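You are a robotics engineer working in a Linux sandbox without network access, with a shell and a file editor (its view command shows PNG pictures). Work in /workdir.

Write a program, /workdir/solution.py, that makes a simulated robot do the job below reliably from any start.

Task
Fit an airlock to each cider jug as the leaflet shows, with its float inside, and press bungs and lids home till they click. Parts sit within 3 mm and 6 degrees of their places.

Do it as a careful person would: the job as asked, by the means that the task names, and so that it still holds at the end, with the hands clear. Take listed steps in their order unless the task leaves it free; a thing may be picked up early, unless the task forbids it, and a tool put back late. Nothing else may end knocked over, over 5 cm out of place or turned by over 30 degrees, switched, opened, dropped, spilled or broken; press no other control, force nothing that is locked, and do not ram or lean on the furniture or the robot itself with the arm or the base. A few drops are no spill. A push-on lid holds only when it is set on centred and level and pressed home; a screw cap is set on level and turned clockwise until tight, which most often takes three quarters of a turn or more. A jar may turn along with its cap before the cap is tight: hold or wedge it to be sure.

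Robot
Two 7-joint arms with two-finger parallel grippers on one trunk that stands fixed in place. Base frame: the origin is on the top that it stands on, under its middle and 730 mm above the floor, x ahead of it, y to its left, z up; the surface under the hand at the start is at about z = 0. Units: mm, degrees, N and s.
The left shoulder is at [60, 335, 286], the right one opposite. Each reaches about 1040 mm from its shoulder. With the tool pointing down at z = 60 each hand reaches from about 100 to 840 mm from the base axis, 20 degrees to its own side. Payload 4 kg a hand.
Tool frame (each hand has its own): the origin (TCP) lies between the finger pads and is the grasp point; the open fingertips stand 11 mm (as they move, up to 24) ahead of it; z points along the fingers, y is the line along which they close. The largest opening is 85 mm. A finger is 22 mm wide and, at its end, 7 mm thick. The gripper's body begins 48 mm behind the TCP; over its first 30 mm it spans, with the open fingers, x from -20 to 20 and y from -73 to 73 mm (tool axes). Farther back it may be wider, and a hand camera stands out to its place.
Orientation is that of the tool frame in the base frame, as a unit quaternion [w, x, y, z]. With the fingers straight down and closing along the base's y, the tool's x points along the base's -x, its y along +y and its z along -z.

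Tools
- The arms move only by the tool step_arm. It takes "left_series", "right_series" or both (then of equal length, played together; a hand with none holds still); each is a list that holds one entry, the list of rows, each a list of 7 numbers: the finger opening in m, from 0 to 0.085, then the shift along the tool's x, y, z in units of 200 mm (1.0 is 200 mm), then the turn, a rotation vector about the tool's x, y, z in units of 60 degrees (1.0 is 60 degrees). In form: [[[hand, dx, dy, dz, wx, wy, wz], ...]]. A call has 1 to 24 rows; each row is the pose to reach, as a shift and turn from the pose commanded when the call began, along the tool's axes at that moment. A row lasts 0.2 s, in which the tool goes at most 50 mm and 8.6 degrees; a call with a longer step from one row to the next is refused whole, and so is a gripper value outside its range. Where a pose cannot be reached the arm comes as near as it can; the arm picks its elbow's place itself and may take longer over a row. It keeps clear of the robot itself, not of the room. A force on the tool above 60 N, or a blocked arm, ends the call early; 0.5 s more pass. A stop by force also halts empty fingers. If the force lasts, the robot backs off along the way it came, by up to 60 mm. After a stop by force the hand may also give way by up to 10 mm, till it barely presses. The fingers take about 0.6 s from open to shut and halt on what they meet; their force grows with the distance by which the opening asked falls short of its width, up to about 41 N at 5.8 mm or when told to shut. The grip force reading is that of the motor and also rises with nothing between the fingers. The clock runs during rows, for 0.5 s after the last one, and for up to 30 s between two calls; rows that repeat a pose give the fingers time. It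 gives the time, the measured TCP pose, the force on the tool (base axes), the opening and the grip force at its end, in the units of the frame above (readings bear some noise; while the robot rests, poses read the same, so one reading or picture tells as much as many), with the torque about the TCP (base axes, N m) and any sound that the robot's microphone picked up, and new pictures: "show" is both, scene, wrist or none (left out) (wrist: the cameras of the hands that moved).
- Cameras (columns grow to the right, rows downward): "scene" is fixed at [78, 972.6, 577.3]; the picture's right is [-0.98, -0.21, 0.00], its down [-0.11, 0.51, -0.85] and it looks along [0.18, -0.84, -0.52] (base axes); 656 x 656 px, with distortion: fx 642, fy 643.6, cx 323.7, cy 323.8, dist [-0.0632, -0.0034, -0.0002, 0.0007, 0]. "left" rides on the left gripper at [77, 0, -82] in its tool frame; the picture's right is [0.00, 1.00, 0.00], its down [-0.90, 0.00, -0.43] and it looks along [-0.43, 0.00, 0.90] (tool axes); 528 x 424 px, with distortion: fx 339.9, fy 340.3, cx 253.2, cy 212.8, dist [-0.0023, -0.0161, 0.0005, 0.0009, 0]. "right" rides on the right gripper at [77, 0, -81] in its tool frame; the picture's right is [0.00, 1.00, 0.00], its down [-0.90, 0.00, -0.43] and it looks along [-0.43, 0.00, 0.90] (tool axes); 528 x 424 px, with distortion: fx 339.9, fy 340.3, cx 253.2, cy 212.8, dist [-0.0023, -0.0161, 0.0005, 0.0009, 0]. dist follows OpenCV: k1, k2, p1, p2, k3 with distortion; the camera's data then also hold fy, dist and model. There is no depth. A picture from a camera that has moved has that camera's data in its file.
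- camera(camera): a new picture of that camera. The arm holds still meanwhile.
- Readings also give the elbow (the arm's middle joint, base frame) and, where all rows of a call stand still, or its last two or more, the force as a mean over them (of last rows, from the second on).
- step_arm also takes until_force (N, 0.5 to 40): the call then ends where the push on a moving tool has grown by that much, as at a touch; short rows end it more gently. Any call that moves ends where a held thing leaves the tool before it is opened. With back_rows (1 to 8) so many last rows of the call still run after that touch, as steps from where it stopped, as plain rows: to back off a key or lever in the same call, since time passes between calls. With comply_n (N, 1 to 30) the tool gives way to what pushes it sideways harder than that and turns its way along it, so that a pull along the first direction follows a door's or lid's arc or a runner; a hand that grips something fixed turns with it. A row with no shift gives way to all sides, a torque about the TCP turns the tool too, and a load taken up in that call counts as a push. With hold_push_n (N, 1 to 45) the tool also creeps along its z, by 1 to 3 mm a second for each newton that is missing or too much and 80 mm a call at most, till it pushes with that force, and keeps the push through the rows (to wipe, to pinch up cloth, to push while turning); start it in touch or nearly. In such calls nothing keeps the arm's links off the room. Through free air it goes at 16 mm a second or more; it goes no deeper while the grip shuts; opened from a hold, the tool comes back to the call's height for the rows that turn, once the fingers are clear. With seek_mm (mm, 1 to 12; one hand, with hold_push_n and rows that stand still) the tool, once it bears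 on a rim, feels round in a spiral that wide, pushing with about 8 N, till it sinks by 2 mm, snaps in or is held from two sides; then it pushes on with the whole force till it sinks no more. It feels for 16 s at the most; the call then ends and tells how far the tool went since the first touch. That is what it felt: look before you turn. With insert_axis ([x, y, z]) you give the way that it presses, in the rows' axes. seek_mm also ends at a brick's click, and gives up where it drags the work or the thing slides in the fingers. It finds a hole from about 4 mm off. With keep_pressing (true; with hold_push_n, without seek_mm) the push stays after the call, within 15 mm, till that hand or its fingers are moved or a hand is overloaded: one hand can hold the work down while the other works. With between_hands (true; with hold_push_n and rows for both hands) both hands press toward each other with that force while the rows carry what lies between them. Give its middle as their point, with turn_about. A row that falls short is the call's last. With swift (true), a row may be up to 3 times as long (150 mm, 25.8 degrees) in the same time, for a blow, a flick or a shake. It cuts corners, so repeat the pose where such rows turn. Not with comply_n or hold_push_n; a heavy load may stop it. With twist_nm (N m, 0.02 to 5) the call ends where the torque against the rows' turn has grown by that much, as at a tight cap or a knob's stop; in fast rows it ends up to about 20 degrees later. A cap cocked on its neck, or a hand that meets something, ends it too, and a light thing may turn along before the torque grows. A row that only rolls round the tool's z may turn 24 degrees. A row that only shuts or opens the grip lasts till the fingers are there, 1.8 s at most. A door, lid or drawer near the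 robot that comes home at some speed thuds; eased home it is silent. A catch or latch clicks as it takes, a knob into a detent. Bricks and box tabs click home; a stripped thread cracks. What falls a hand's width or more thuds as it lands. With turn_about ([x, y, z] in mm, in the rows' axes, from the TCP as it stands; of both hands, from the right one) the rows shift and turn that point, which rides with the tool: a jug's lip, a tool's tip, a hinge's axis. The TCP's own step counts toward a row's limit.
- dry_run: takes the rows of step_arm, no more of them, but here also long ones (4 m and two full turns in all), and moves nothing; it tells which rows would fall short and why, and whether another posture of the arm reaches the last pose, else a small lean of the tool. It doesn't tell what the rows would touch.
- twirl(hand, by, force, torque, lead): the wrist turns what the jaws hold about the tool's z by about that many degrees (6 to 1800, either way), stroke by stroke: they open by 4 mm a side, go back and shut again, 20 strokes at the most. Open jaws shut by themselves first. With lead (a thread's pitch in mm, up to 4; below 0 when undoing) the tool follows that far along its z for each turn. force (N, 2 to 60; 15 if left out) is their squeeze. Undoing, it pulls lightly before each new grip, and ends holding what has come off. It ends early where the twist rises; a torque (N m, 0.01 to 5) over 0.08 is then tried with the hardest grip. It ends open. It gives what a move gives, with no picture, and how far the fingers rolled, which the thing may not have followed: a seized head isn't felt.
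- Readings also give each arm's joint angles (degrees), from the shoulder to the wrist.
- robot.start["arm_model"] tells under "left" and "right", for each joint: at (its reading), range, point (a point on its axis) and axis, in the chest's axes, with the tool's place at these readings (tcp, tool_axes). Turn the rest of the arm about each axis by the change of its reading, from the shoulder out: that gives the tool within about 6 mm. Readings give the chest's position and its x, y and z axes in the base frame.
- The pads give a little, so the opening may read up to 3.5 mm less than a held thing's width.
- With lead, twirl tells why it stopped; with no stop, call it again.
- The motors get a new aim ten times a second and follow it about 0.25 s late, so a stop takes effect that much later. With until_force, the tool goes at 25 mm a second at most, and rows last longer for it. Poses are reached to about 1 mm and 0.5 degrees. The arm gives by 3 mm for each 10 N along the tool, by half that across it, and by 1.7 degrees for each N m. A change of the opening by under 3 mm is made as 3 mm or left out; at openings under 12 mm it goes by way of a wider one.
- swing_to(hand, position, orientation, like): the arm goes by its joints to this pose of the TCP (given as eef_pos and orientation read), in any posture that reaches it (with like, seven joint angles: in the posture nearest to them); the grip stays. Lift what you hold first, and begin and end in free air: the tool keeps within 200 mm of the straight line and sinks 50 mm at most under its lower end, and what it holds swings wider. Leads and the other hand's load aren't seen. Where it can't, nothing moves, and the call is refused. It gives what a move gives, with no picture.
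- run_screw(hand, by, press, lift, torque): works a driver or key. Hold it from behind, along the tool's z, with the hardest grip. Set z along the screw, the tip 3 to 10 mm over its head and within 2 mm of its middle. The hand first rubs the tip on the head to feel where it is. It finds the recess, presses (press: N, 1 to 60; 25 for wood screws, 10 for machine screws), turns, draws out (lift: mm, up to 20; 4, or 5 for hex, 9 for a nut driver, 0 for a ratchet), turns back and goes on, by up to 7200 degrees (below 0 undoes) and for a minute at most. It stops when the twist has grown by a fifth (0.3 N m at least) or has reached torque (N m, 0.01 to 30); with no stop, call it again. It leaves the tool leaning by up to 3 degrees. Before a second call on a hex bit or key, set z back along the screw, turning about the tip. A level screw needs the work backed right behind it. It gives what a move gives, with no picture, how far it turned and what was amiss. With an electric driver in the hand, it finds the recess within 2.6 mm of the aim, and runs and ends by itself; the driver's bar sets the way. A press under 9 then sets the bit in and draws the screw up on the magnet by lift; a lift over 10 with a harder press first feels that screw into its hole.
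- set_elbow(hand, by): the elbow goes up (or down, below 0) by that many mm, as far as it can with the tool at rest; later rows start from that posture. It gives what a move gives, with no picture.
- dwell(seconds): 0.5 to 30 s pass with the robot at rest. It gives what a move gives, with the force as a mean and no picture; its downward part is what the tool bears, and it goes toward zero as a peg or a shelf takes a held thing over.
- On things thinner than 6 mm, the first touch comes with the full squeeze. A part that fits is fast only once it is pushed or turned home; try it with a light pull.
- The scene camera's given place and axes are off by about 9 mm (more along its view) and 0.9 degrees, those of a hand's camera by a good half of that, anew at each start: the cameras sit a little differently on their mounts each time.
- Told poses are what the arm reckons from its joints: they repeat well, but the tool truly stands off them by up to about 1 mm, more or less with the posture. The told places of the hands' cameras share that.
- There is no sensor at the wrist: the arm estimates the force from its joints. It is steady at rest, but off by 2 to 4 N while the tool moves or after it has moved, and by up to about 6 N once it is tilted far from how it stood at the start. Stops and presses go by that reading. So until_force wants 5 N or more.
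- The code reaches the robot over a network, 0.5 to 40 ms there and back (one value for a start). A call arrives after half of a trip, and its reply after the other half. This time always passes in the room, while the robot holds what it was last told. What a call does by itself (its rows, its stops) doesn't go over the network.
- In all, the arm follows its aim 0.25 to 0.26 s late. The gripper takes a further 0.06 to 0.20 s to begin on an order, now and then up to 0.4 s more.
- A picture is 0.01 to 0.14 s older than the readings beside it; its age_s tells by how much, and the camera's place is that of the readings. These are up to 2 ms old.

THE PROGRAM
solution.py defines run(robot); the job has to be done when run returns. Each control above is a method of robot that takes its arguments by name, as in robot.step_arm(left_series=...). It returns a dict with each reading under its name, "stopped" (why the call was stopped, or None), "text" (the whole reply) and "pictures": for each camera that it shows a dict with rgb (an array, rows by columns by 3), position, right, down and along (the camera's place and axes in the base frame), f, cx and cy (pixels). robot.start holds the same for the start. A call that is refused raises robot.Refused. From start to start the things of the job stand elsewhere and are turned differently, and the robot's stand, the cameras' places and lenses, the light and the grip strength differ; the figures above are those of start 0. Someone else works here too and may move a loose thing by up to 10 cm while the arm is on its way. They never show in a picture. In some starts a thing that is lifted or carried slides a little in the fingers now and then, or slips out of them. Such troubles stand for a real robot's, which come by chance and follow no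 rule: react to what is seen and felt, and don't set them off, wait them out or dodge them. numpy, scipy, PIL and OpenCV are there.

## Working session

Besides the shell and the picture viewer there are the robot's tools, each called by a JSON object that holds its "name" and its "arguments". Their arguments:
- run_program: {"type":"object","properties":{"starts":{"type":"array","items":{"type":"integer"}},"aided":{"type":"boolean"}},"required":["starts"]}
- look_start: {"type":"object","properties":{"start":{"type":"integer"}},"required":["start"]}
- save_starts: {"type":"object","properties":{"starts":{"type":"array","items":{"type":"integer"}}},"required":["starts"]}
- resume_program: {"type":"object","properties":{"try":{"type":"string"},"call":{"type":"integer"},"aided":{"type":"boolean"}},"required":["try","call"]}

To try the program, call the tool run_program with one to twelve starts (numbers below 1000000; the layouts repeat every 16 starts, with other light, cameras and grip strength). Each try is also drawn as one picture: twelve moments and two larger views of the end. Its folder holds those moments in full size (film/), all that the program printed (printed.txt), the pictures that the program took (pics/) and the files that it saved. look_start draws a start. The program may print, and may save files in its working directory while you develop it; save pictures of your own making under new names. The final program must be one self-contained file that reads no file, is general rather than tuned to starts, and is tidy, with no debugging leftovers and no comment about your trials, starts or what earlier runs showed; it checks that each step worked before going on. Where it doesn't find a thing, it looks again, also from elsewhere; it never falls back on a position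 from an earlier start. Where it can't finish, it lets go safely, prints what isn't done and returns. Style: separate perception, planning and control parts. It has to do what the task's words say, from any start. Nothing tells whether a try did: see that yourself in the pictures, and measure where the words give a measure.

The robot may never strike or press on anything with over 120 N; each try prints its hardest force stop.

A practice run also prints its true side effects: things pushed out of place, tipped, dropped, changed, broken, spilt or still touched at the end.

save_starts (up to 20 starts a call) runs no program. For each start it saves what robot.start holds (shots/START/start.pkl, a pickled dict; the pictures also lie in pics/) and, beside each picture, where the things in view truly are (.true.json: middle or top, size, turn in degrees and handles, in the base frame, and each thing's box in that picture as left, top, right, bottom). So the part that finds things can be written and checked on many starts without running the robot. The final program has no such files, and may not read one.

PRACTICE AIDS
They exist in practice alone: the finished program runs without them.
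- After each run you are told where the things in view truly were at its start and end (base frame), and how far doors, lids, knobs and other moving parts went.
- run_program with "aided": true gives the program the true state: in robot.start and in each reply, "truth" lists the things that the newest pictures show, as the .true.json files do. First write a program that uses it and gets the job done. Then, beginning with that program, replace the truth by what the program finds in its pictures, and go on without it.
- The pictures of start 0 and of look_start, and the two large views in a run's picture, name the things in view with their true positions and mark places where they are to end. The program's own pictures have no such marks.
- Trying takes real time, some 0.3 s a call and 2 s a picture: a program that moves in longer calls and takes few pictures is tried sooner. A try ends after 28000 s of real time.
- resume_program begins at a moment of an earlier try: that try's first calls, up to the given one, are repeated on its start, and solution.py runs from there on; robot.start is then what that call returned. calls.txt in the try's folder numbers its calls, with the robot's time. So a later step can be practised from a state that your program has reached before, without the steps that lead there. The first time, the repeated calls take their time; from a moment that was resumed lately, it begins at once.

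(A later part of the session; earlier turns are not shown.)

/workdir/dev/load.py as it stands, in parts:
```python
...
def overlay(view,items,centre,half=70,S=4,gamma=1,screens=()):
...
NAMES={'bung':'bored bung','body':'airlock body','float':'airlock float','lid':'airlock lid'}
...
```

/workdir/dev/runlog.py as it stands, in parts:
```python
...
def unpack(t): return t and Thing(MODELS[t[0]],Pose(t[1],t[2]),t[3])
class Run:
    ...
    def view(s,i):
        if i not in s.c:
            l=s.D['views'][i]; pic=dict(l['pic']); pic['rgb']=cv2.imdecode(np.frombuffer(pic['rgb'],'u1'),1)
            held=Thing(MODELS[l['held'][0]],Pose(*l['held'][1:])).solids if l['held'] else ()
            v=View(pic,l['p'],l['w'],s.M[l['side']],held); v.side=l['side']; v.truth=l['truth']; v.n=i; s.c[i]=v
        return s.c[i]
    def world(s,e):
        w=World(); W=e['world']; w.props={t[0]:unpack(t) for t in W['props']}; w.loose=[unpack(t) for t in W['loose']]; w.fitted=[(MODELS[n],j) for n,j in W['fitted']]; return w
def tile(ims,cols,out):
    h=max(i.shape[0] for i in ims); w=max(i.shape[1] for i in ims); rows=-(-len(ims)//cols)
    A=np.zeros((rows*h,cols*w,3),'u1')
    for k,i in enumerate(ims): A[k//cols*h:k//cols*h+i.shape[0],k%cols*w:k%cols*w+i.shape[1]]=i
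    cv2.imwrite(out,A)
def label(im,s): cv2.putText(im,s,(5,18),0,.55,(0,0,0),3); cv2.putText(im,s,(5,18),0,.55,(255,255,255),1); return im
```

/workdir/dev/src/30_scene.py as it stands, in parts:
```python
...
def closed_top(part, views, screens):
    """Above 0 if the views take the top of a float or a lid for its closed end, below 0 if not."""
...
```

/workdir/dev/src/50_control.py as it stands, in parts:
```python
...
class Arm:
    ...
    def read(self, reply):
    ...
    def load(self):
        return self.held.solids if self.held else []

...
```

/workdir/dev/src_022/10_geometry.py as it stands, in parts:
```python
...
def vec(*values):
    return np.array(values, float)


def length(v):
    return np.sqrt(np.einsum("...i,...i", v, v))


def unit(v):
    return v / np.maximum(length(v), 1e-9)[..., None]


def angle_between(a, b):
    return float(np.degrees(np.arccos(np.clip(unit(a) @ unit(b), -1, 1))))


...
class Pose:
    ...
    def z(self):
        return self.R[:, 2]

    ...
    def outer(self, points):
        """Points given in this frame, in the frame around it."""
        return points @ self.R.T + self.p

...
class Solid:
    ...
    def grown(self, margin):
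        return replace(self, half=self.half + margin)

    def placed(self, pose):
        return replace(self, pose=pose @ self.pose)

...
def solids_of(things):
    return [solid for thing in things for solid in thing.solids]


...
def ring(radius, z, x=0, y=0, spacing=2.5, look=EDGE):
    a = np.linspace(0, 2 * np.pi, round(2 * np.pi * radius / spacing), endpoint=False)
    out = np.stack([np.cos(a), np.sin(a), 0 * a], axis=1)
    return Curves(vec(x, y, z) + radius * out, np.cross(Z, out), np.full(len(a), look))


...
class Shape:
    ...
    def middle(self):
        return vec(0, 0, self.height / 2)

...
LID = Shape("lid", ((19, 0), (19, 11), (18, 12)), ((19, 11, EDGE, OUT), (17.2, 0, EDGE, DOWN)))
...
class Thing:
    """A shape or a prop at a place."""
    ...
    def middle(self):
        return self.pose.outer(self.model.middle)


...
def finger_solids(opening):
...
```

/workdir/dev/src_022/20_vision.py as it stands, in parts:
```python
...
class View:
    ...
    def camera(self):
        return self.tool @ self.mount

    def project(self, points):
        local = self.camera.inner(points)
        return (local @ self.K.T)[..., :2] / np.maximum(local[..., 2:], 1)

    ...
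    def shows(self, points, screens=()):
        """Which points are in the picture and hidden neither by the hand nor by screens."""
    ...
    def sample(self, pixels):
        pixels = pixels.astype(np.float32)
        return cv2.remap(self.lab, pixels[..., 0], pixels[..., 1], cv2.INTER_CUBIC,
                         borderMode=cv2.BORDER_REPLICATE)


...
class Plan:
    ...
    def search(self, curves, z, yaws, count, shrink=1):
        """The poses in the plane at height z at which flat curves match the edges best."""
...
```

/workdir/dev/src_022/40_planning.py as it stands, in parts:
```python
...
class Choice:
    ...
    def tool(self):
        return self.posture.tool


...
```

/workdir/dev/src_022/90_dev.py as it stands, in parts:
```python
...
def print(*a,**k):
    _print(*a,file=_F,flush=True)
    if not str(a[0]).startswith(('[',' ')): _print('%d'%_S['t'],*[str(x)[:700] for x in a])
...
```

```bash
cd /workdir && grep -v "stopped stopped in row .*force" runs/023_start128/log.txt | sed -n '/CHAOS drop float/,/didn.t go in/p' | cut -c1-200 | grep -v "update props" | head -80
```

```text
[768.3 #334 v78] CHAOS drop float [258.6 481.3 134.1] 0
Setback: CHAOS.
[772.0 #338 v78] LOOK AROUND [258.1 480.7 134.8]
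      float [221 444  19] t89 0.75 | float [208 427  27] t0 0.74 | float [206 483  27] t0 0.70 | lid [ 346 -265    6] t0 0.86 | lid [306 -40  15] t0 0.76 | lid [341 -95  15] t0 0.74
[791.9 #348 v82] INSPECT float [221.5 443.9  19.5] t90.0 s0.75 err [0.5 0.9 0.5] tilt 90
      float [222 444  19] t89 0.74 | float [208 427  27] t0 0.71 | float [206 483  27] t0 0.70 | lid [ 346 -265    6] t0 0.86 | lid [306 -40  15] t0 0.76 | lid [341 -95  15] t0 0.74
[817.7 #357 v86] ERRAND float [206.4 482.9  27. ] t0 left jug 100 cost 0.80 lean -10 tilt 9 open+18 [-49.  25.   0. 139.  -4.  26.  -7.]
[852.1 #361 v87]    refit  float [202.8 482.2  27.1] t0.0 s0.69 err [0.8 0.2 0.1] tilt 0 moved [-3.6 -0.7  0.1] col 0.87
[860.7 #366 v88]    inhand s0.69 d [-0.1 -0.1 -0. ] turn 0.2 tilt 0.3 err [0.5 0.9 0.8] tilt 0 w 20.8 20.8
[870.4 #373 v90]    inhand s0.76 d [0. 0. 0.] turn 0.2 tilt 0.2 err [ 0.  -0.5  0.7] tilt 0 w 20.8 20.4
[870.4 #373 v90]    refit  body [264.6 279.8 178.7] t0.3 s0.82 err [ 0.6 -0.2  0.7] tilt 0 moved [ 1.1 -0.5  0.7] col 0.94
[870.4 #373 v90]    seat [264.5 279.6 173.7] vs nominal [ 1.  -0.7  0.7]
[879.2 #377 v90]    lowered: foot [-0.   0.5 26.5] f [-1.1  1.1  0.2] [  8.  -5.   6. 123.  -8.  68. -46.]
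[888.6 #383 v92]    refit  float [264.5 281.3 191.5] t0.2 s0.65 err [-0.5  0.3  0.5] tilt 0 moved [0.  1.7 0.5] col 0.93
[888.6 #383 v92]    tube 0.09
[888.6 #383 v92] ERRAND float [208.3 427.3  27. ] t0 left jug 0 cost 0.86 lean -20 tilt 20 open+18 [-38.  29.   0. 136.  -4.  36.  -3.]
[904.5 #389 v93]    refit  float [207.4 426.5  27.1] t0.0 s0.65 err [0.4 0.5 0.1] tilt 0 moved [-0.9 -0.8  0.1] col 0.87
[913.5 #394 v94]    inhand s0.71 d [ 0.2  0.  -0.1] turn 0.3 tilt 0.1 err [0.6 0.8 0.1] tilt 0 w 20.8 20.1
[924.3 #401 v96]    inhand s0.80 d [ 0.1  0.  -0.1] turn 0.4 tilt 0.5 err [ 0.4 -0.6  1.6] tilt 0 w 20.8 19.9
[924.3 #401 v96]    refit  body [270.1 180.  178.9] t0.2 s0.78 err [1.1 0.  0.9] tilt 0 moved [0.2 0.3 0.9] col 0.95
[924.3 #401 v96]    seat [269.9 179.9 173.9] vs nominal [0.1 0.2 0.9]
[933.0 #405 v96]    lowered: foot [ 1.  -0.4 26.6] f [-0.9  1.1 -0.1] [ 16.   3.   5. 118. -20.  70. -51.]
[942.0 #411 v98]    refit  float [270.4 180.4 192. ] t0.7 s0.59 err [0.4 0.4 1. ] tilt 0 moved [0.5 0.4 1. ] col 0.93
[942.0 #411 v98]    tube 0.06
[942.0 #411 v98] ERRAND float [221.9 444.1  19.5] t89 left jug -100 cost 1.97 lean 60 tilt 29 open+18 [-77.  37.   0. 140. -45.  32.  -3.]
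[957.4 #418 v99]    refit  float [221.2 445.   19.5] t90.2 s0.72 err [0.2 2.  0.5] tilt 90 moved [-0.7  0.9  0. ] col 0.74
[966.7 #423 v100]    inhand s0.56 d [-1.2  0.1 -0.1] turn 0.4 tilt 90.3 err [0.2 1.1 0. ] tilt 90 w 20.8 20.6
[981.6 #429 v102]    inhand s0.70 d [ 0.1  0.  -0.1] turn 0.2 tilt 0.2 err [1.1 0.1 0.6] tilt 179 w 20.8 20.4
[981.6 #429 v102]    refit  body [275.6  80.4 178.2] t0.9 s0.68 err [1.6 0.4 0.2] tilt 0 moved [0.3 0.3 0.2] col 0.96
[981.6 #429 v102]    seat [275.7  81.  173.2] vs nominal [0.4 1.  0.2]
[989.9 #433 v102]    lowered: foot [ 0.4 -0.4 34.6] f [-0.3  2.   1.1] [  2.  30.  -4. 111. -43.  85. 149.]
[998.2 #439 v104]    refit  float [276.   80.2 189.3] t0.5 s0.40 true? [275.0, 80.0, 225.0] t180 moved [ 0.3 -0.9 -1.7] col 0.58
[998.2 #439 v104]    tube 0.15
[998.2 #439 v104] ERRAND lid [ 345.5 -265.3    6. ] t0 left jug -100 cost 0.14 lean 0 tilt 0 open+18 [ 64.  64.   0.  52.  -0.  64. 116.]
[1005.0 #443 v105]    refit  lid [ 347.2 -266.     6.1] t0.0 s0.73 err [ 2.2 -0.   0.1] tilt 0 moved [ 1.7 -0.7  0.1] col 0.87
[1014.3 #448 v106]    inhand s0.66 d [ 0.  -0.  -0.1] turn 0.3 tilt 0.1 err [2.1 0.3 0.6] tilt 0 w 38.4 16.0
[1016.5 #449 v106] CHAOS drop lid [ 310.8 -248.1  160.8] 0
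[1017.7 #450 v106]    heard thud f [ 0.2 -0.1 -0.1]
Setback: CHAOS.
[1020.3 #453 v106] LOOK AROUND [ 310.7 -248.1  160.7]
      lid [306 -40  15] t0 0.85 | lid [341 -95  15] t0 0.83 | lid [ 320 -256    6] t0 0.72
[1034.7 #461 v110] ERRAND lid [ 320.4 -256.     6. ] t0 left jug 0 cost 0.16 lean 0 tilt 0 open+18 [66. 61.  0. 59.  0. 60. 24.]
[1047.9 #465 v111]    refit  lid [ 320.5 -255.9    6.1] t0.0 s0.74 err [1.5 1.1 0.1] tilt 0 moved [0.1 0.1 0.1] col 0.76
[1057.3 #470 v112]    inhand s0.63 d [ 0.2 -0.  -0.1] turn 0.4 tilt 0.5 err [1.3 1.2 0.2] tilt 0 w 38.0 16.5
[1063.0 #473 v112]    heard thud f [-0.6 -0.4 -0.7]
[1063.0 #473 v112]    stopped stopped (left hand): the held thing left the tool; the commanded pose is now the measured one [382.1  51.2 272.2] f [-0.6 -0.4 -0.7] w 33.6 0.0
Setback: the left arm was stopped: stopped (left hand): the held thing left the tool; the commanded pose is now the measured one.
[1065.6 #476 v112] LOOK AROUND [382.1  51.2 272.2]
      lid [306 -40  15] t0 0.82 | lid [341 -95  15] t0 0.79 | lid [338  63  20] t81 0.64
[1081.0 #486 v116] INSPECT lid [338.3  63.2  19.7] t81.1 s0.64 err [ 1.3  0.2 -0.3] tilt 102
      lid [306 -40  15] t0 0.82 | lid [341 -95  15] t0 0.79 | lid [340  63  24] t79 0.75
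[1098.8 #494 v120] ERRAND lid [340.8 -94.6  15. ] t0 left jug 100 cost 0.14 lean 0 tilt 0 open+18 [ 57.  46.   0.  93.  -0.  41. -57.]
[1109.7 #499 v121]    refit  lid [340.4 -95.   15.1] t0.0 s0.72 err [0.4 0.  0.1] tilt 0 moved [-0.3 -0.4  0.1] col 0.74
[1118.9 #504 v122]    inhand s0.71 d [ 0.2 -0.  -0. ] turn 0.3 tilt 0.6 err [ 0.2 -0.6  0.8] tilt 0 w 38.4 16.5
[1123.1 #506 v122] CHAOS drop lid [339.3 -67.5 181.8] 0
[1124.2 #507 v122]    heard thud f [-1.2  0.3 -1.3]
Setback: CHAOS.
[1126.8 #510 v122] LOOK AROUND [339.5 -67.5 182. ]
      lid [340 -67  15] t0 0.81 | lid [306 -40  15] t0 0.79 | lid [338  63  20] t100 0.64
[1145.7 #520 v126] INSPECT lid [338.   63.3  19.6] t100.5 s0.64 err [ 1.   0.3 -0.4] tilt 102
      lid [341 -67  15] t0 0.82 | lid [306 -40  15] t0 0.79 | lid [339  63  20] t77 0.67
[1165.0 #528 v130] ERRAND lid [340.5 -67.5  15. ] t0 left jug -100 cost 0.12 lean 0 tilt 0 open+18 [ 55.  44.   0.  98.  -0.  38. -40.]
[1177.8 #533 v131]    refit  lid [339.9 -67.4  15.1] t0.0 s0.68 err [-0.1 -0.4  0.1] tilt 0 moved [-0.6  0.1  0.1] col 0.72
[1186.7 #538 v132]    inhand s0.71 d [ 1.  -0.1  0. ] turn 0.1 tilt 0.4 err [ 0.5 -0.3  0.8] tilt 0 w 38.0 20.6
[1194.6 #544 v134]    inhand s0.70 d [-0.  -0.   0.1] turn 0.3 tilt 0.5 err [ 0.2 -0.4  0.7] tilt 0 w 38.0 20.2
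[1194.6 #544 v134]    refit  body [274.6  79.7 178.9] t0.3 s0.70 err [ 0.6 -0.3  0.9] tilt 0 moved [-1.1 -1.4  0.9] col 0.77
[1194.6 #544 v134]    seat [274.3  79.8 214.9] vs nominal [-1.4 -1.2  0.9]
Setback: the lid didn't go in.
```

```bash
cd /workdir && for s in 129 130 132; do echo == $s; grep -E "CHAOS drop|ERRAND|HAND_OVER|SET_DOWN|Setback: [^C]|INSPECT" runs/023_start$s/log.txt | cut -c1-130 | awk '/CHAOS drop/{n=5} n>0{print; n--}' ; done
```

```text
== 129
[165.7 #49 v15] CHAOS drop bung [274.7  16.4 134.5] 50
[189.0 #64 v19] INSPECT bung [308.2  10.   22.5] t180.0 s0.74 err [-0.8 -0.  -0.5] tilt 180
[236.3 #73 v23] ERRAND bung [294.6 -45.2  22.5] t0 left jug -100 cost 0.09 lean 0 tilt 0 open+18 [  58.   39.    0.  106.   -0.   
Setback: the bung isn't where it was.
[288.4 #87 v28] ERRAND bung [245.  -60.8  22.5] t0 left jug -100 cost 0.13 lean 0 tilt 0 open+18 [ 65.  38.   0. 108.   0.  34.  4
[629.5 #247 v59] CHAOS drop body [405.9 434.  196.5] 30
[649.0 #260 v63] INSPECT body [285.3 427.8  16.5] t90.0 s0.35 true? [522.0, 545.0, 17.0] t90
[667.1 #268 v67] ERRAND body [406.9 719.   16.5] t89 left jug -100 cost 1.38 lean 60 tilt 33 open+18 [-64.  66.   0.  56. -24.  83
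[740.8 #297 v73] ERRAND body [521.6 544.4  16.5] t90 left jug 100 cost 6.58 lean 120 tilt 30 open+18 [-44.  42.   0. 122. -93.  26
[771.6 #307 v75] HAND_OVER
[1016.6 #416 v102] CHAOS drop float [281.3 475.  195.6] 0
[1035.2 #430 v106] INSPECT float [278.6 506.3  19.5] t90.0 s0.82 err [ 0.6 -0.7  0.5] tilt 90
[1050.8 #438 v110] ERRAND float [260.5 470.   27. ] t0 left jug 0 cost 0.41 lean -10 tilt 10 open+18 [-40.  27.   0. 133.  -7.  29
[1111.8 #463 v116] ERRAND float [260.6 524.7  27. ] t0 left jug 100 cost 0.54 lean -10 tilt 9 open+18 [-53.  28.   0. 131. -17.  2
[1164.7 #490 v122] ERRAND float [278.7 506.4  19.5] t90 left jug -100 cost 2.41 lean 82 tilt 10 open+18 [-48.  33.   0. 128. -16. 
[1233.1 #529 v130] CHAOS drop lid [397.3  56.3 218.4] 0
[1251.9 #542 v134] INSPECT lid [406.7  94.1  19. ] t90.0 s0.76 err [-0.3 -0.9  0. ] tilt 90
[1270.4 #550 v138] ERRAND lid [358.2   8.3  15. ] t0 left jug -100 cost 0.12 lean 0 tilt 0 open+18 [ 47.  40.   0. 108.  -0.  32. 
[1332.1 #586 v145] ERRAND lid [ 354.9 -179.4    6. ] t0 left jug 0 cost 0.14 lean 0 tilt 0 open+18 [60. 55.  0. 74. -0. 51. 60.]
[1353.5 #597 v147] CHAOS drop lid [ 351.  -111.6  210.3] 0
[1375.7 #611 v151] INSPECT lid [ 373.  -113.6   15. ] t180.0 s0.81 err [-0.  -0.6 -0. ] tilt 180
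[1400.1 #619 v155] ERRAND lid [406.8  94.3  19. ] t90 right jug 0 cost 1.22 lean 60 tilt 30 open+18 [ 34.  46.   0. 106. -65.  30.
[1484.0 #663 v162] ERRAND lid [ 372.9 -113.3   15. ] t180 left jug 100 cost 5.19 lean 180 tilt 0 open+18 [ 55.  49.   0.  85.   0.
[1512.3 #678 v164] HAND_OVER
== 130
[207.4 #55 v19] CHAOS drop bung [316.9 -24.2 194. ] 0
[230.8 #68 v23] ERRAND bung [316.6 -23.4  22.5] t0 left jug 100 cost 0.21 lean 0 tilt 0 open+18 [ 54.  38.   0. 108.   0.  34. 111
[324.5 #109 v29] ERRAND bung [254.7   1.2  22.5] t0 left jug 0 cost 0.17 lean 0 tilt 0 open+18 [ 59.  34.   0. 118.  -0.  28. 106.
Setback: the bung isn't in the hand.
[364.8 #132 v35] ERRAND bung [292.9 -61.8  22.5] t0 left jug 0 cost 0.14 lean 0 tilt 0 open+18 [ 59.  40.   0. 104.  -0.  36.  31.
[534.3 #218 v49] CHAOS drop body [444.2 425.3 223.5] 0
[553.9 #232 v53] ERRAND body [339. 510.  58.] t0 left jug 100 cost 0.18 lean 0 tilt 0 open+18 [-33.  23.   0. 125.  -0.  32.  33.]
[603.8 #256 v59] ERRAND body [442.5 425.2  45. ] t0 left jug 0 cost 0.20 lean 0 tilt 0 open+18 [-14.  30.   0. 114.  -0.  36.  59.
[645.8 #281 v65] ERRAND body [427.7 473.5  45. ] t0 left jug -100 cost 0.19 lean 0 tilt 0 open+18 [-21.  30.   0. 114.   0.  36. 1
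[689.2 #307 v71] ERRAND float [435.6 620.4  18. ] t0 left jug 0 cost 0.16 lean 0 tilt 0 open+18 [-38.  41.   0. 100.  -0.  39.  53
[714.0 #321 v73] CHAOS drop float [445.4 608.4 175.5] 70
[730.6 #334 v77] INSPECT float [338.7 698.9  10.5] t90.0 s0.77 err [-1.3 -1.1  0.5] tilt 90
[762.5 #344 v81] ERRAND float [263.1 569.9  27. ] t0 left jug 0 cost 0.31 lean 0 tilt 0 open+18 [-50.  28.   0. 130.   0.  22. 140
[811.9 #369 v87] ERRAND float [256.  460.4  27. ] t0 left jug 100 cost 0.62 lean -10 tilt 10 open+18 [-39.  26.   0. 135.  -8.  28
[864.9 #396 v93] ERRAND float [338.7 698.6  10.5] t90 left jug -100 cost 1.35 lean 75 tilt 15 open+18 [-65.  45.   0. 100. -22.  4
[1236.6 #585 v119] CHAOS drop lid [380.8  29.3 197.3] 0
[1253.7 #597 v123] ERRAND lid [ 331.2 -143.7   13. ] t23 left jug 100 cost 0.36 lean 0 tilt 23 open+18 [66. 65.  0. 52.  9. 84. 21
[1337.0 #636 v130] ERRAND lid [349.8   2.4  15. ] t0 left jug 0 cost 0.32 lean 0 tilt 0 open+18 [ 48.  40.   0. 108.  -0.  32.  72
[1364.4 #649 v132] CHAOS drop lid [393.   44.1 155. ] 0
[1382.5 #663 v136] INSPECT lid [407.2  72.1   6. ] t180.0 s0.71 err [-1.8  0.1  0. ] tilt 180
[1406.3 #673 v140] ERRAND lid [381.4  28.5  15. ] t0 left jug 0 cost 0.52 lean -10 tilt 10 open+18 [ 49.  43.   0. 101.  12.  42. 
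[1470.2 #708 v147] ERRAND lid [408.   72.7   6. ] t180 left jug -100 cost 5.90 lean 160 tilt 19 open+18 [38. 51.  0. 86.  3. 63.  
[1489.3 #718 v149] HAND_OVER
== 132
[169.0 #50 v15] CHAOS drop bung [188.9 -14.  179.5] 70
[192.3 #66 v19] INSPECT bung [131.9 -24.   17. ] t63.3 s0.75 err [0.9 0.  0. ] tilt 62
[237.0 #76 v23] ERRAND bung [245.7 -95.1  22.5] t0 left jug 0 cost 0.22 lean 0 tilt 0 open+18 [  66.   40.    0.  102.   -0.   37.
[308.9 #109 v29] ERRAND bung [371.9 -39.3  22.5] t0 right jug 100 cost 0.38 lean 0 tilt 0 open+18 [ 43.  37.   0. 110.  -0.  33. -
[397.2 #157 v35] ERRAND bung [131.8 -23.9  17. ] t62 right jug -100 cost 3.02 lean 90 tilt 27 open+18 [ 53.  39.   0. 125. -42.  3
[493.1 #209 v43] CHAOS drop body [342.3 523.7 196.5] 30
[514.7 #223 v47] INSPECT body [464.1 461.8  16.5] t90.0 s0.80 err [ 1.1  1.8 -0.5] tilt 90
[550.0 #233 v51] ERRAND body [319.1 552.6  58. ] t0 left jug 100 cost 0.17 lean 0 tilt 0 open+18 [ -41.   24.    0.  123.    0.   
[611.8 #259 v57] ERRAND body [274.9 501.8  58. ] t0 left jug 0 cost 0.30 lean 0 tilt 0 open+18 [ -39.   18.    0.  134.   -0.   28
[671.5 #289 v63] ERRAND body [463.7 461.3  16.5] t89 left jug -100 cost 6.29 lean -98 tilt 8 open+18 [-24.  38.   0. 114. -17.  26
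[793.2 #344 v74] CHAOS drop float [298.9 261.6 229.8] 0
[822.8 #364 v82] ERRAND float [193.4 556.1  27. ] t0 left jug 100 cost 0.54 lean 10 tilt 10 open+18 [ -50.   27.    0.  134.   17.
Setback: the float isn't in the hand.
[874.5 #390 v88] ERRAND float [190.7 474.8  27. ] t0 left jug 0 cost 0.83 lean -20 tilt 20 open+18 [-63.  30.   0. 136. -16.  34. 
[937.0 #417 v94] ERRAND float [194.8 446.8  27. ] t0 left jug -100 cost 0.87 lean -20 tilt 20 open+18 [-42.  30.   0. 135.  -2.  3
[1099.4 #493 v112] CHAOS drop lid [270.1  81.5 195.6] 0
[1139.9 #516 v120] INSPECT lid [283.7  99.3   6. ] t180.0 s0.71 err [0.7 0.3 0. ] tilt 180
[1156.3 #526 v124] ERRAND lid [341.5 -94.9  15. ] t0 left jug -100 cost 0.11 lean 0 tilt 0 open+18 [ 56.  46.   0.  93.  -0.  41. 
[1219.7 #563 v131] ERRAND lid [284.5  99.1   6. ] t180 left jug 100 cost 5.62 lean 160 tilt 20 open+18 [ 38.  42.   0. 112. -11.  
[1242.2 #575 v133] CHAOS drop lid [336.9 180.4 218.4] 0
[1260.3 #589 v137] ERRAND lid [330.6 175.7   6. ] t0 left jug 0 cost 0.45 lean -10 tilt 10 open+18 [ 30.  37.   0. 122.   0.  32. 
[1393.9 #660 v156] INSPECT lid [ 368.1 -179.1   12.5] t21.2 s0.51 err [ 1.1 -0.1  0.5] tilt 20
[1422.7 #671 v160] ERRAND lid [ 367.5 -179.4   11.9] t18 left jug 100 cost 0.46 lean -10 tilt 11 open+18 [ 61.  63.   0.  54.   4.
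```

```bash
cd /workdir && export OMP_NUM_THREADS=1 OPENBLAS_NUM_THREADS=1 && cat > /tmp/t.py <<'E'
exec(open('/workdir/dev/runlog.py').read())
R=Run('023_start128'); ims=[]
e=[e for e in R.events if e['kind']=='refit' and e['views']==[99]][0]; W=R.world(e); p=unpack(e['part']); print(p.pose.z)
e2=[e for e in R.events if e['kind']=='refit' and e['views']==[87]][0]; W2=R.world(e2)
for i in (79,80,81,82,83,84,85,86,99):
    v=R.view(i); c=p.middle; half=int(50*340/length(c-v.camera.p))
    s0=closed_top(p,[v],solids_of(W.props.values())); s1=closed_top(p,[v],solids_of(W.props.values())+solids_of(t for t in W2.loose if length(t.middle-c)>5))
    ims.append(label(cv2.resize(overlay(v,[],c,half,4),(300,300)),'v%d %.2f %.2f'%(i,s0,s1)))
for i,c in ((100,None),(101,None),(102,None),(103,vec(275,80,223)),(104,vec(275,80,223)),(98,vec(270,180,223))):
    v=R.view(i)
    if c is None: c=v.tool.p
    half=int(40*340/length(c-v.camera.p)); ims.append(label(cv2.resize(overlay(v,[],c,half,4),(300,300)),'v%d'%i))
tile(ims,5,'/tmp/a.png')
E
python /tmp/t.py; grep -v "stopped stopped in row .*force" runs/023_start130/log.txt | sed -n '/864.9 /,/ERRAND lid/p' | cut -c1-200 | grep -v "update props" | head -60;  grep "stopped" runs/023_start130/log.txt | sed -n '/^\[9[01]/p' | cut -c1-160 | head
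```

```text
[-0.56  0.83  0.  ]
[864.9 #396 v93]    refit  float [324.6 335.9 191.5] t0.5 s0.73 err [-1.4  0.9  0.5] tilt 0 moved [-0.4  0.6  0.5] col 0.93
[864.9 #396 v93]    tube 0.19
[864.9 #396 v93] ERRAND float [338.7 698.6  10.5] t90 left jug -100 cost 1.35 lean 75 tilt 15 open+18 [-65.  45.   0. 100. -22.  41. -57.]
[876.5 #401 v94]    refit  float [338.2 699.   10.5] t89.3 s0.74 err [-1.8 -1.   0.5] tilt 90 moved [-0.5  0.4 -0. ] col 0.81
[885.0 #406 v95]    inhand s0.62 d [-7.1  0.   6.1] turn 2.8 tilt 91.9 err [ 4.3 -4.4 -3.5] tilt 89 w 20.1 17.9
[900.2 #413 v97]    inhand s0.71 d [-0.  0.  0.] turn 0.1 tilt 0.1 err [ 2.6  3.3 -6.4] tilt 178 w 19.5 17.1
[900.2 #413 v97]    refit  body [331.4 135.6 177.9] t0.3 s0.71 err [-0.6  0.6 -0.1] tilt 0 moved [ 0.8  0.2 -0.1] col 0.61
[900.2 #413 v97]    seat [331.6 135.6 172.9] vs nominal [ 1.   0.2 -0.1]
Setback: the float didn't go in.
[963.3 #457 v99]    inhand s0.76 d [ 3.6  0.1 -6. ] turn 5.0 tilt 4.8 err [ 0.1  1.1 -2.3] tilt 173 w 19.2 16.7
[963.3 #457 v99]    refit  body [331.  135.6 178.2] t0.2 s0.64 err [-1.   0.6  0.2] tilt 0 moved [-0.6  0.1  0.2] col 0.61
[963.3 #457 v99]    seat [330.9 135.6 173.2] vs nominal [-0.8  0.   0.2]
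[1023.4 #495 v99] SET_DOWN
Setback: the float didn't go in.
[1053.8 #510 v99] LOOK AROUND [ 305.3 -293.1   94. ]
      float [ 291 -316   11] t90 0.83 | lid [349   4  15] t0 0.82 | lid [385 -50  15] t0 0.80 | lid [ 331 -142   13] t23 0.80
[1086.7 #524 v103] INSPECT float [ 290.6 -315.6   10.5] t90.0 s0.83 err [-0.4  1.4  0.5] tilt 90
      float [ 291 -316   11] t89 0.80 | lid [349   4  15] t0 0.82 | lid [385 -50  15] t0 0.80 | lid [ 331 -142   13] t23 0.80
[1111.8 #533 v107] ERRAND float [ 290.8 -316.2   10.5] t89 right jug -100 cost 1.67 lean 90 tilt 14 open+18 [ -11.   33.    0.  136.  -18.   25. -103.]
[1136.2 #542 v108]    refit  float [ 291.  -317.3   10.5] t90.2 s0.77 err [-0.  -0.3  0.5] tilt 90 moved [ 0.2 -1.   0. ] col 0.87
[1144.7 #547 v109]    inhand s0.63 d [ 0.1 -0.   0.1] turn 0.3 tilt 90.1 err [-0.2  0.1  0. ] tilt 90 w 20.7 26.6
[1163.9 #553 v111]    inhand s0.69 d [-0.1 -0.   0.1] turn 0.4 tilt 0.4 err [-0.1 -0.1 -0.8] tilt 0 w 20.7 26.8
[1163.9 #553 v111]    refit  body [331.7 135.4 177.5] t0.3 s0.62 err [-0.3  0.4 -0.5] tilt 0 moved [ 0.8 -0.1 -0.5] col 0.94
[1163.9 #553 v111]    seat [331.5 135.5 172.5] vs nominal [ 0.6 -0.1 -0.5]
[1172.3 #557 v111]    lowered: foot [ 0.4  0.  26.4] f [1.  1.5 0.6] [ 17.  63. -14.  80. -64.  94. 140.]
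[1181.7 #564 v113]    refit  float [329.  134.8 190.4] t0.8 s0.66 err [-0.  -0.2 -0.6] tilt 1 moved [-2.5 -0.7 -0.6] col 0.93
[1181.7 #564 v113]    tube 0.20
[1181.7 #564 v113] INSPECT lid [ 331.  -142.1   13. ] t23.0 s0.80 err [-1.   1.9 -0. ] tilt 24
      lid [386 -52  15] t0 0.87 | lid [350   2  15] t0 0.86 | lid [ 331 -144   13] t23 0.82
[1211.8 #575 v117] ERRAND lid [386.2 -51.8  15. ] t0 right jug -100 cost 0.15 lean 0 tilt 0 open+18 [ 40.  39.   0. 110.   0.  31. 140.]
[907.1 #417 v97]    stopped stopped in row 9 (left hand): the force on the tool  [320.5 115.8 266.3] f [-0.6 -2.   4.4] w 19.5 16.3
[915.0 #421 v97]    stopped stopped in row 20 (left hand): the force on the tool [321.8 116.5 250.5] f [-0.1 -1.6  4.6] w 19.5 16.6
```

View /tmp/a.png

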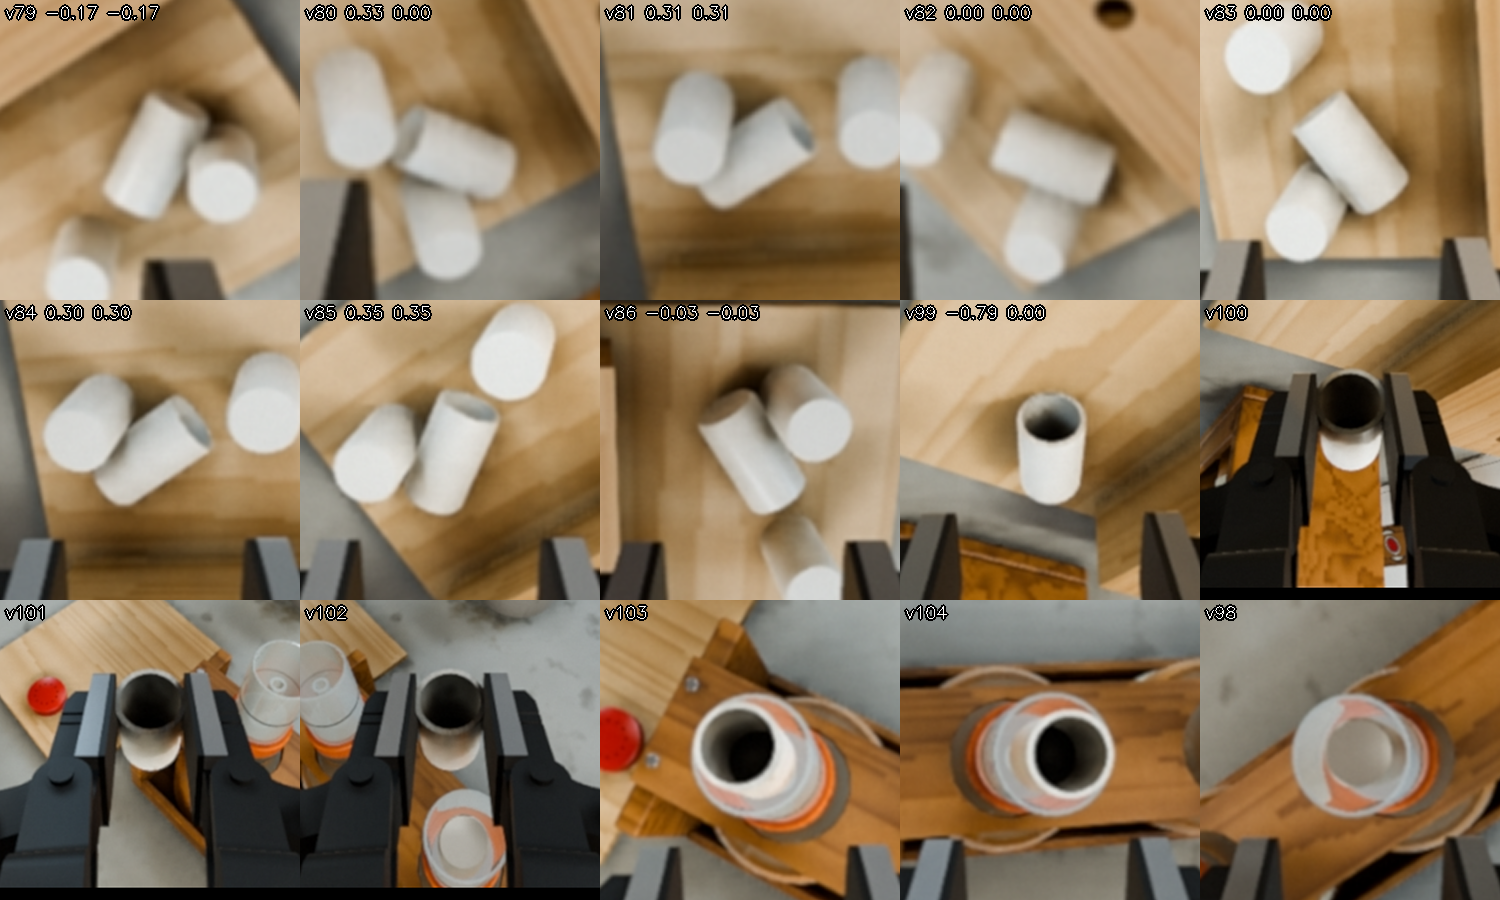

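```bash
cd /workdir && export OMP_NUM_THREADS=1 OPENBLAS_NUM_THREADS=1 && cat > dev/t63.py <<'E'
# end-face measures in pre-grasp, in-hand and seat views
exec(open('/workdir/dev/runlog.py').read())
rows=[]
for pat in sys.argv[1:]:
  for d in sorted(glob.glob('/workdir/runs/'+pat)):
    R=Run(d.split('/')[-1])
    for e in R.events:
        if e['kind'] not in ('refit','inhand') or not e['seen'] or e['seen'][0] not in ('float','lid') or not e.get('ok',True): continue
        p=unpack(e['seen']); kind=e['kind'] if e['kind']=='inhand' else ('seat' if abs(p.middle[2]-205)<20 else 'pre')
        for i in e['views']:
            v=R.view(i); q=p
            if kind=='inhand': q=Thing(p.model,v.tool@p.pose); v=copy(v); v.hand=[s.grown(1.5).placed(v.tool) for s in finger_solids(v.opening)]
            T=[t for t in v.truth if t['name']==NAMES[p.model.name]]
            t=min(T,key=lambda t:length(q.middle-vec(*t['centre'])),default=None)
            for sign,h in ((1,p.model.height),(-1,0)):
                c=q.pose.outer(h*Z); f=sign*q.pose.z@unit(v.camera.p-c)
                if f<0.25 or not v.shows(c): continue
                L=lambda *P:v.sample(v.project(np.vstack(P))[None])[0,:,0]
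                circ=lambda r:c+ring(r,0,spacing=min(2.5,r/2)).points@q.pose.R.T
                if p.model is LID: a,b=np.median(L(circ(14.5))),np.median(L(circ(17.8))); m=a
                else:
                    s=v.camera.p-c; a=L(c+4*unit(s-q.pose.z*(s@q.pose.z)))[0]; b=np.percentile(L(q.middle,circ(9.8)),90); m=L(circ(6.5),circ(3)).min()
                rows.append((d.split('/')[-1],i,p.model.name,kind,sign,f,a/b,m/b,b,angle_between(q.pose.z,Z),t and t['tilt']))
    R.c.clear()
pickle.dump(rows,open('/tmp/ends.pk','wb'))
E
python dev/t63.py '017_*' '018_*' '022_*' '023_*'; python - <<'E'
import pickle,numpy as np
np.set_printoptions(precision=2,suppress=True,linewidth=200)
R=pickle.load(open('/tmp/ends.pk','rb'))
for n in ('float','lid'):
  for k in ('pre','inhand','seat'):
    for s in (1,-1):
        r=[x for x in R if x[2]==n and x[3]==k and x[4]==s]
        if not r: continue
        a=np.array([x[5:9] for x in r]); print(n,k,s,len(r),'facing',np.percentile(a[:,0],[0,50]),'ratio',np.percentile(a[:,1],[0,2,5,10,50,100]),'min',np.percentile(a[:,2],[0,2,5,10,50,100]))
        if s==1: print('    ',[(x[0][:3]+x[0][9:],x[1],'f%.2f r%.2f m%.2f'%x[5:8],round(x[9]),x[10]) for x in sorted(r,key=lambda x:x[6])[:(14 if (n,k)==('float','inhand') else 5)]])
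E
```

```text
float pre 1 127 facing [0.35 0.88] ratio [0.04 0.6  0.75 0.95 1.   1.17] min [0.02 0.41 0.61 0.8  0.99 1.16]
     [('023128', 99, 'f0.79 r0.04 m0.02', 90, 90), ('023130', 94, 'f0.67 r0.38 m0.10', 89, 90), ('022126', 91, 'f0.38 r0.54 m0.33', 91, 90), ('01776', 74, 'f0.38 r0.66 m0.49', 91, 90), ('022124', 66, 'f0.35 r0.71 m0.54', 91, 90)]
float pre -1 4 facing [0.25 0.5 ] ratio [0.04 0.05 0.07 0.1  0.31 0.41] min [0.03 0.04 0.06 0.08 0.24 0.3 ]
float inhand 1 357 facing [0.43 0.76] ratio [0.   0.05 0.37 0.49 0.75 1.56] min [-0.    0.01  0.14  0.22  0.48  1.28]
     [('023130', 96, 'f0.79 r0.00 m0.00', 0, 178), ('023130', 98, 'f0.74 r0.00 m0.01', 5, 172), ('023130', 95, 'f0.79 r0.00 m0.00', 92, 89), ('023128', 101, 'f0.90 r0.01 m-0.00', 0, 179), ('023130', 97, 'f0.79 r0.01 m0.01', 0, 178), ('023128', 102, 'f0.90 r0.01 m0.00', 0, 179), ('023128', 100, 'f0.90 r0.01 m0.01', 90, 90), ('023130', 99, 'f0.74 r0.02 m0.00', 5, 173), ('022120', 61, 'f0.87 r0.30 m0.10', 0, 0), ('01770', 66, 'f0.76 r0.30 m0.14', 0, 0), ('022114', 70, 'f0.78 r0.31 m0.23', 0, 0), ('01769', 51, 'f0.88 r0.31 m0.14', 0, 0), ('01771', 66, 'f0.77 r0.32 m0.29', 0, 0), ('022118', 83, 'f0.88 r0.34 m0.03', 0, 0)]
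float inhand -1 8 facing [0.38 0.67] ratio [0.02 0.02 0.03 0.04 0.38 0.76] min [0.01 0.01 0.01 0.01 0.27 0.68]
float seat 1 228 facing [0.98 0.98] ratio [0.79 0.83 0.87 0.91 1.01 1.18] min [0.   0.71 0.74 0.77 0.87 1.01]
     [('01899', 70, 'f0.99 r0.79 m0.74', 0, 0), ('01897', 82, 'f0.98 r0.80 m0.73', 0, 0), ('018105', 78, 'f0.99 r0.82 m0.72', 0, 0), ('01767', 87, 'f0.99 r0.82 m0.70', 1, 0), ('01767', 82, 'f0.99 r0.83 m0.79', 0, 0)]
lid pre 1 131 facing [0.7 0.9] ratio [0.61 0.92 0.96 0.97 1.02 1.17] min [0.61 0.92 0.96 0.97 1.02 1.17]
     [('022126', 136, 'f0.89 r0.61 m0.61', 0, 180), ('023129', 166, 'f0.96 r0.78 m0.78', 90, 90), ('01776', 94, 'f0.70 r0.90 m0.90', 0, 0), ('018110', 83, 'f0.92 r0.93 m0.93', 0, 0), ('023128', 141, 'f0.91 r0.95 m0.95', 0, 0)]
lid pre -1 3 facing [0.69 0.7 ] ratio [0.33 0.34 0.34 0.35 0.44 0.54] min [0.33 0.34 0.34 0.35 0.44 0.54]
lid inhand 1 508 facing [0.52 0.78] ratio [0.4  0.54 0.6  0.72 0.96 1.79] min [0.4  0.54 0.6  0.72 0.96 1.79]
     [('018110', 87, 'f0.80 r0.40 m0.40', 0, 0), ('022120', 81, 'f0.77 r0.50 m0.50', 0, 0), ('022126', 139, 'f0.77 r0.50 m0.50', 0, 180), ('022126', 145, 'f0.77 r0.51 m0.51', 0, 180), ('022126', 142, 'f0.77 r0.52 m0.52', 1, 180)]
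lid inhand -1 5 facing [0.5  0.53] ratio [0.2  0.2  0.2  0.2  0.23 0.48] min [0.2  0.2  0.2  0.2  0.23 0.48]
lid seat 1 210 facing [0.83 0.87] ratio [0.83 0.91 0.92 0.94 1.02 1.17] min [0.83 0.91 0.92 0.94 1.02 1.17]
     [('018110', 103, 'f0.85 r0.83 m0.83', 0, 0), ('01767', 95, 'f0.87 r0.84 m0.84', 1, 0), ('018109', 103, 'f0.84 r0.90 m0.90', 1, 0), ('022118', 94, 'f0.86 r0.91 m0.91', 0, 0), ('01770', 88, 'f0.87 r0.91 m0.91', 0, 0)]
```

```bash
cd /workdir && export OMP_NUM_THREADS=1 OPENBLAS_NUM_THREADS=1 && python - <<'E'
import glob,re,numpy as np
np.set_printoptions(precision=2,suppress=True)
S={k:[] for k in ('bung','body','float','lid')}
for f in sorted(glob.glob('/workdir/runs/01[478]_*/log.txt')+glob.glob('/workdir/runs/02[23]_*/log.txt')):
    L=open(f).read().split('\n')
    for i,l in enumerate(L):
        m=re.search(r'refit  (\w+) .* s([\d.]+) .*col ([\d.]+)',l)
        if m and 'lowered' in ' '.join(L[i-1:i]): S[m.group(1)].append((float(m.group(2)),float(m.group(3))))
for k,v in S.items():
    v=np.array(v); print(k,len(v),np.sort(v[:,0])[:8],np.sort(v[:,1])[:8])
E
ls dev/*.py | tr '\n' ' '; grep -l "resume\|robot.start" dev/*.py
```

```text
bung 159 [0.51 0.52 0.52 0.53 0.53 0.53 0.53 0.54] [0.65 0.73 0.82 0.83 0.84 0.84 0.84 0.84]
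body 149 [0.6  0.6  0.6  0.61 0.62 0.62 0.63 0.64] [0.76 0.76 0.77 0.78 0.79 0.8  0.8  0.8 ]
float 141 [0.29 0.3  0.31 0.4  0.42 0.43 0.44 0.45] [0.58 0.92 0.92 0.92 0.92 0.93 0.93 0.93]
lid 132 [0.55 0.61 0.63 0.64 0.65 0.65 0.66 0.67] [0.75 0.76 0.77 0.77 0.77 0.77 0.77 0.78]
dev/build.py dev/chaos.py dev/geo.py dev/inh.py dev/load.py dev/montage.py dev/nudge_variant.py dev/runlog.py dev/stats.py dev/sub.py dev/t1.py dev/t10.py dev/t11.py dev/t12.py dev/t13.py dev/t14.py dev/t15.py dev/t16.py dev/t17.py dev/t18.py dev/t19.py dev/t2.py dev/t20.py dev/t21.py dev/t22.py dev/t23.py dev/t24.py dev/t25.py dev/t26.py dev/t27.py dev/t28.py dev/t29.py dev/t3.py dev/t30.py dev/t31.py dev/t32.py dev/t33.py dev/t34.py dev/t35.py dev/t36.py dev/t37.py dev/t38.py dev/t39.py dev/t4.py dev/t40.py dev/t41.py dev/t42.py dev/t43.py dev/t44.py dev/t45.py dev/t46.py dev/t47.py dev/t48.py dev/t49.py dev/t5.py dev/t50.py dev/t51.py dev/t52.py dev/t53.py dev/t54.py dev/t55.py dev/t56.py dev/t57.py dev/t58.py dev/t59.py dev/t6.py dev/t60.py dev/t61.py dev/t62.py dev/t63.py dev/t7.py dev/t8.py dev/t9.py dev/vlog.py dev/vs.py dev/vs2.py dev/vs3.py 
```

```bash
cd /workdir && ls -la dev/nudge_variant.py; cat dev/nudge_variant.py | head -70; ls runs | sed 's/_.*//' | uniq -c | tr '\n' ' '; grep -h -A1 -E "refit  float .* s0\.(2|3|4[0-5])" runs/01[478]_*/log.txt runs/02[23]_*/log.txt | cut -c1-150 | head -30
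```

```text
-rw-r--r-- 1 agent agent 32181 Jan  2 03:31 dev/nudge_variant.py
# ======================================================================================
# Planning: the arms' postures, the room that they need, and routes
# ======================================================================================

UPPER_ARM, FOREARM, WRIST = 420.8, 314.4, 309.5
FINGERS_DOWN = np.diag([-1.0, 1, -1])
JOINTS_LEAST = vec(-150, -50, -170, 14, -165, 14, -168)
JOINTS_MOST = vec(150, 110, 170, 143.5, 165, 114, 168)
EASE_LEAST = vec(40, 15, 10, 25, 40, 16, 20)
EASE_MOST = vec(75, 15, 10, 12, 40, 12, 20)
SWING_MARGIN = 25.0
HIGHEST_RISE = 520.0
SWING_HEIGHT = 120.0    # over any loose part, wherever it may have been put


@dataclass(frozen=True, eq=False)
class Posture:
    side: str
    joints: np.ndarray
    elbow: np.ndarray
    tool: Pose

    @classmethod
    def of(cls, side, joints):
        s = SIDES[side]
        upper = Rotation.from_euler("ZYZ", joints[:3] * vec(-s, 1, s), degrees=True).as_matrix()
        fore = upper @ rotation(joints[3] * Y)
        hand = fore @ Rotation.from_euler("ZYZ", joints[4:] * vec(s, 1, s) + vec(0, 0, 180),
                                          degrees=True).as_matrix()
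        elbow = shoulder(side) + UPPER_ARM * upper[:, 2]
        return cls(side, joints, elbow,
                   Pose(elbow + FOREARM * fore[:, 2] + WRIST * hand[:, 2], hand))

    @classmethod
    def reaching(cls, side, tool):
        """The posture with the elbow up that puts the tool there, or None."""
        s, wrist = SIDES[side], tool.p - WRIST * tool.z - shoulder(side)
        cosine = (wrist @ wrist - UPPER_ARM ** 2 - FOREARM ** 2) / (2 * UPPER_ARM * FOREARM)
        if abs(cosine) >= 1:
            return None
        bend, swing = np.arccos(cosine), np.arctan2(wrist[1], wrist[0])
        lean = (np.arctan2(length(wrist[:2]), wrist[2])
                - np.arctan2(FOREARM * np.sin(bend), UPPER_ARM + FOREARM * cosine))
        hand = Rotation.from_euler("ZY", [swing, lean + bend]).as_matrix().T @ tool.R
        joints = np.degrees([-s * swing, lean, 0, bend, s * np.arctan2(hand[1, 2], hand[0, 2]),
                             np.arccos(np.clip(hand[2, 2], -1, 1)),
                             s * np.arctan2(-hand[2, 1], hand[2, 0])])
        if np.any(joints < JOINTS_LEAST) or np.any(joints > JOINTS_MOST):
            return None
        upper = np.sin(lean) * heading(np.degrees(swing)) + np.cos(lean) * Z
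        return cls(side, joints, shoulder(side) + UPPER_ARM * upper, tool)

    @property
    def strain(self):
        """0 with all joints well within their ranges, and 0.5 for each that is at its end."""
        spare = np.minimum((self.joints - JOINTS_LEAST) / EASE_LEAST,
                           (JOINTS_MOST - self.joints) / EASE_MOST)
        return 0.5 * float(np.sum(np.maximum(0, 1 - spare) ** 2))

    @property
    def bones(self):
        """The ends of the upper arm, the forearm and the wrist."""
        wrist = self.tool.p - WRIST * self.tool.z
        return ((self.elbow + 0.6 * (shoulder(self.side) - self.elbow), self.elbow),
                (self.elbow, wrist), (wrist, self.tool.p - 220 * self.tool.z))

    def solids(self, opening):
        limbs = [cylinder(52, (-40, length(b - a) + 40)).placed(Pose(a, axes_along(b - a)))
                 for a, b in self.bones]
        return limbs + [solid.placed(self.tool) for solid in hand_solids(opening)]
      1 002       1 003       1 004       1 005       1 006       2 007      11 008       1 009       1 010       1 011       1 012      12 013      12 014       1 015       1 016      12 017      12 018       1 019       1 020       1 021      12 022       6 023 [647.1 #306 v70]    refit  float [274.1  80.3 191.5] t0.1 s0.42 err [-0.9  0.3  0.5] tilt 0 moved [-0.1  0.2  0.5] col 0.93
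[647.1 #306 v70]    tube 0.04
--
[662.5 #313 v71]    refit  float [206.  481.8  27. ] t0.0 s0.40 err [-0.  -0.2 -0. ] tilt 0 moved [ 0.   0.3 -0. ] col 0.77
[671.2 #318 v72]    inhand s0.34 d [-1.  -0.1  0. ] turn 0.1 tilt 0.1 err [-0.3  0.3 -0.2] tilt 0 w 20.4 18.5
--
[706.5 #340 v77]    refit  float [208.  426.3  27. ] t0.0 s0.44 err [ 0.  -0.7  0. ] tilt 0 moved [0.8 0.7 0. ] col 0.86
[715.2 #345 v78]    inhand s0.51 d [-0.3 -0.  -0. ] turn 0.1 tilt 0.1 err [-0.6 -0.   0.2] tilt 0 w 20.7 18.4
--
[723.5 #355 v78]    refit  float [299.1 147.9 190.8] t0.0 s0.45 err [-0.9 -0.1 -0.2] tilt 0 moved [-0.7 -0.4 -0.2] col 0.93
[723.5 #355 v78]    tube 0.02
--
[557.5 #266 v59]    refit  float [303.8 345.5 190.8] t1.9 s0.31 err [-1.2  1.5 -0.2] tilt 0 moved [-1.   1.1 -0.2] col 0.93
[557.5 #266 v59]    tube 0.02
--
[598.4 #292 v65]    refit  float [302.8 245.3 191.1] t0.5 s0.45 err [-0.2  0.3  0.1] tilt 0 moved [0.3 0.9 0.1] col 0.93
[598.4 #292 v65]    tube 0.01
--
[640.6 #318 v71]    refit  float [300.  145.6 190.5] t0.7 s0.29 err [-1.   0.6 -0.5] tilt 0 moved [-0.2  1.2 -0.5] col 0.93
[640.6 #318 v71]    tube 0.01
--
[747.0 #379 v81]    refit  float [ 257.7 -194.6  191.3] t0.4 s0.30 err [-0.3  0.4  0.3] tilt 0 moved [-1.6  0.4  0.3] col 0.93
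[747.0 #379 v81]    tube 0.04
--
[728.0 #356 v78]    refit  float [243.8 151.  190.9] t0.3 s0.43 err [-0.2 -0.  -0.1] tilt 0 moved [ 0.3 -0.5 -0.1] col 0.93
[728.0 #356 v78]    tube 0.04
--
[629.6 #293 v67]    refit  float [281.9 248.  191. ] t0.9 s0.44 err [-0.1 -1.   0. ] tilt 0 moved [ 0. -1.  0.] col 0.93
[629.6 #293 v67]    tube 0.02
--
```

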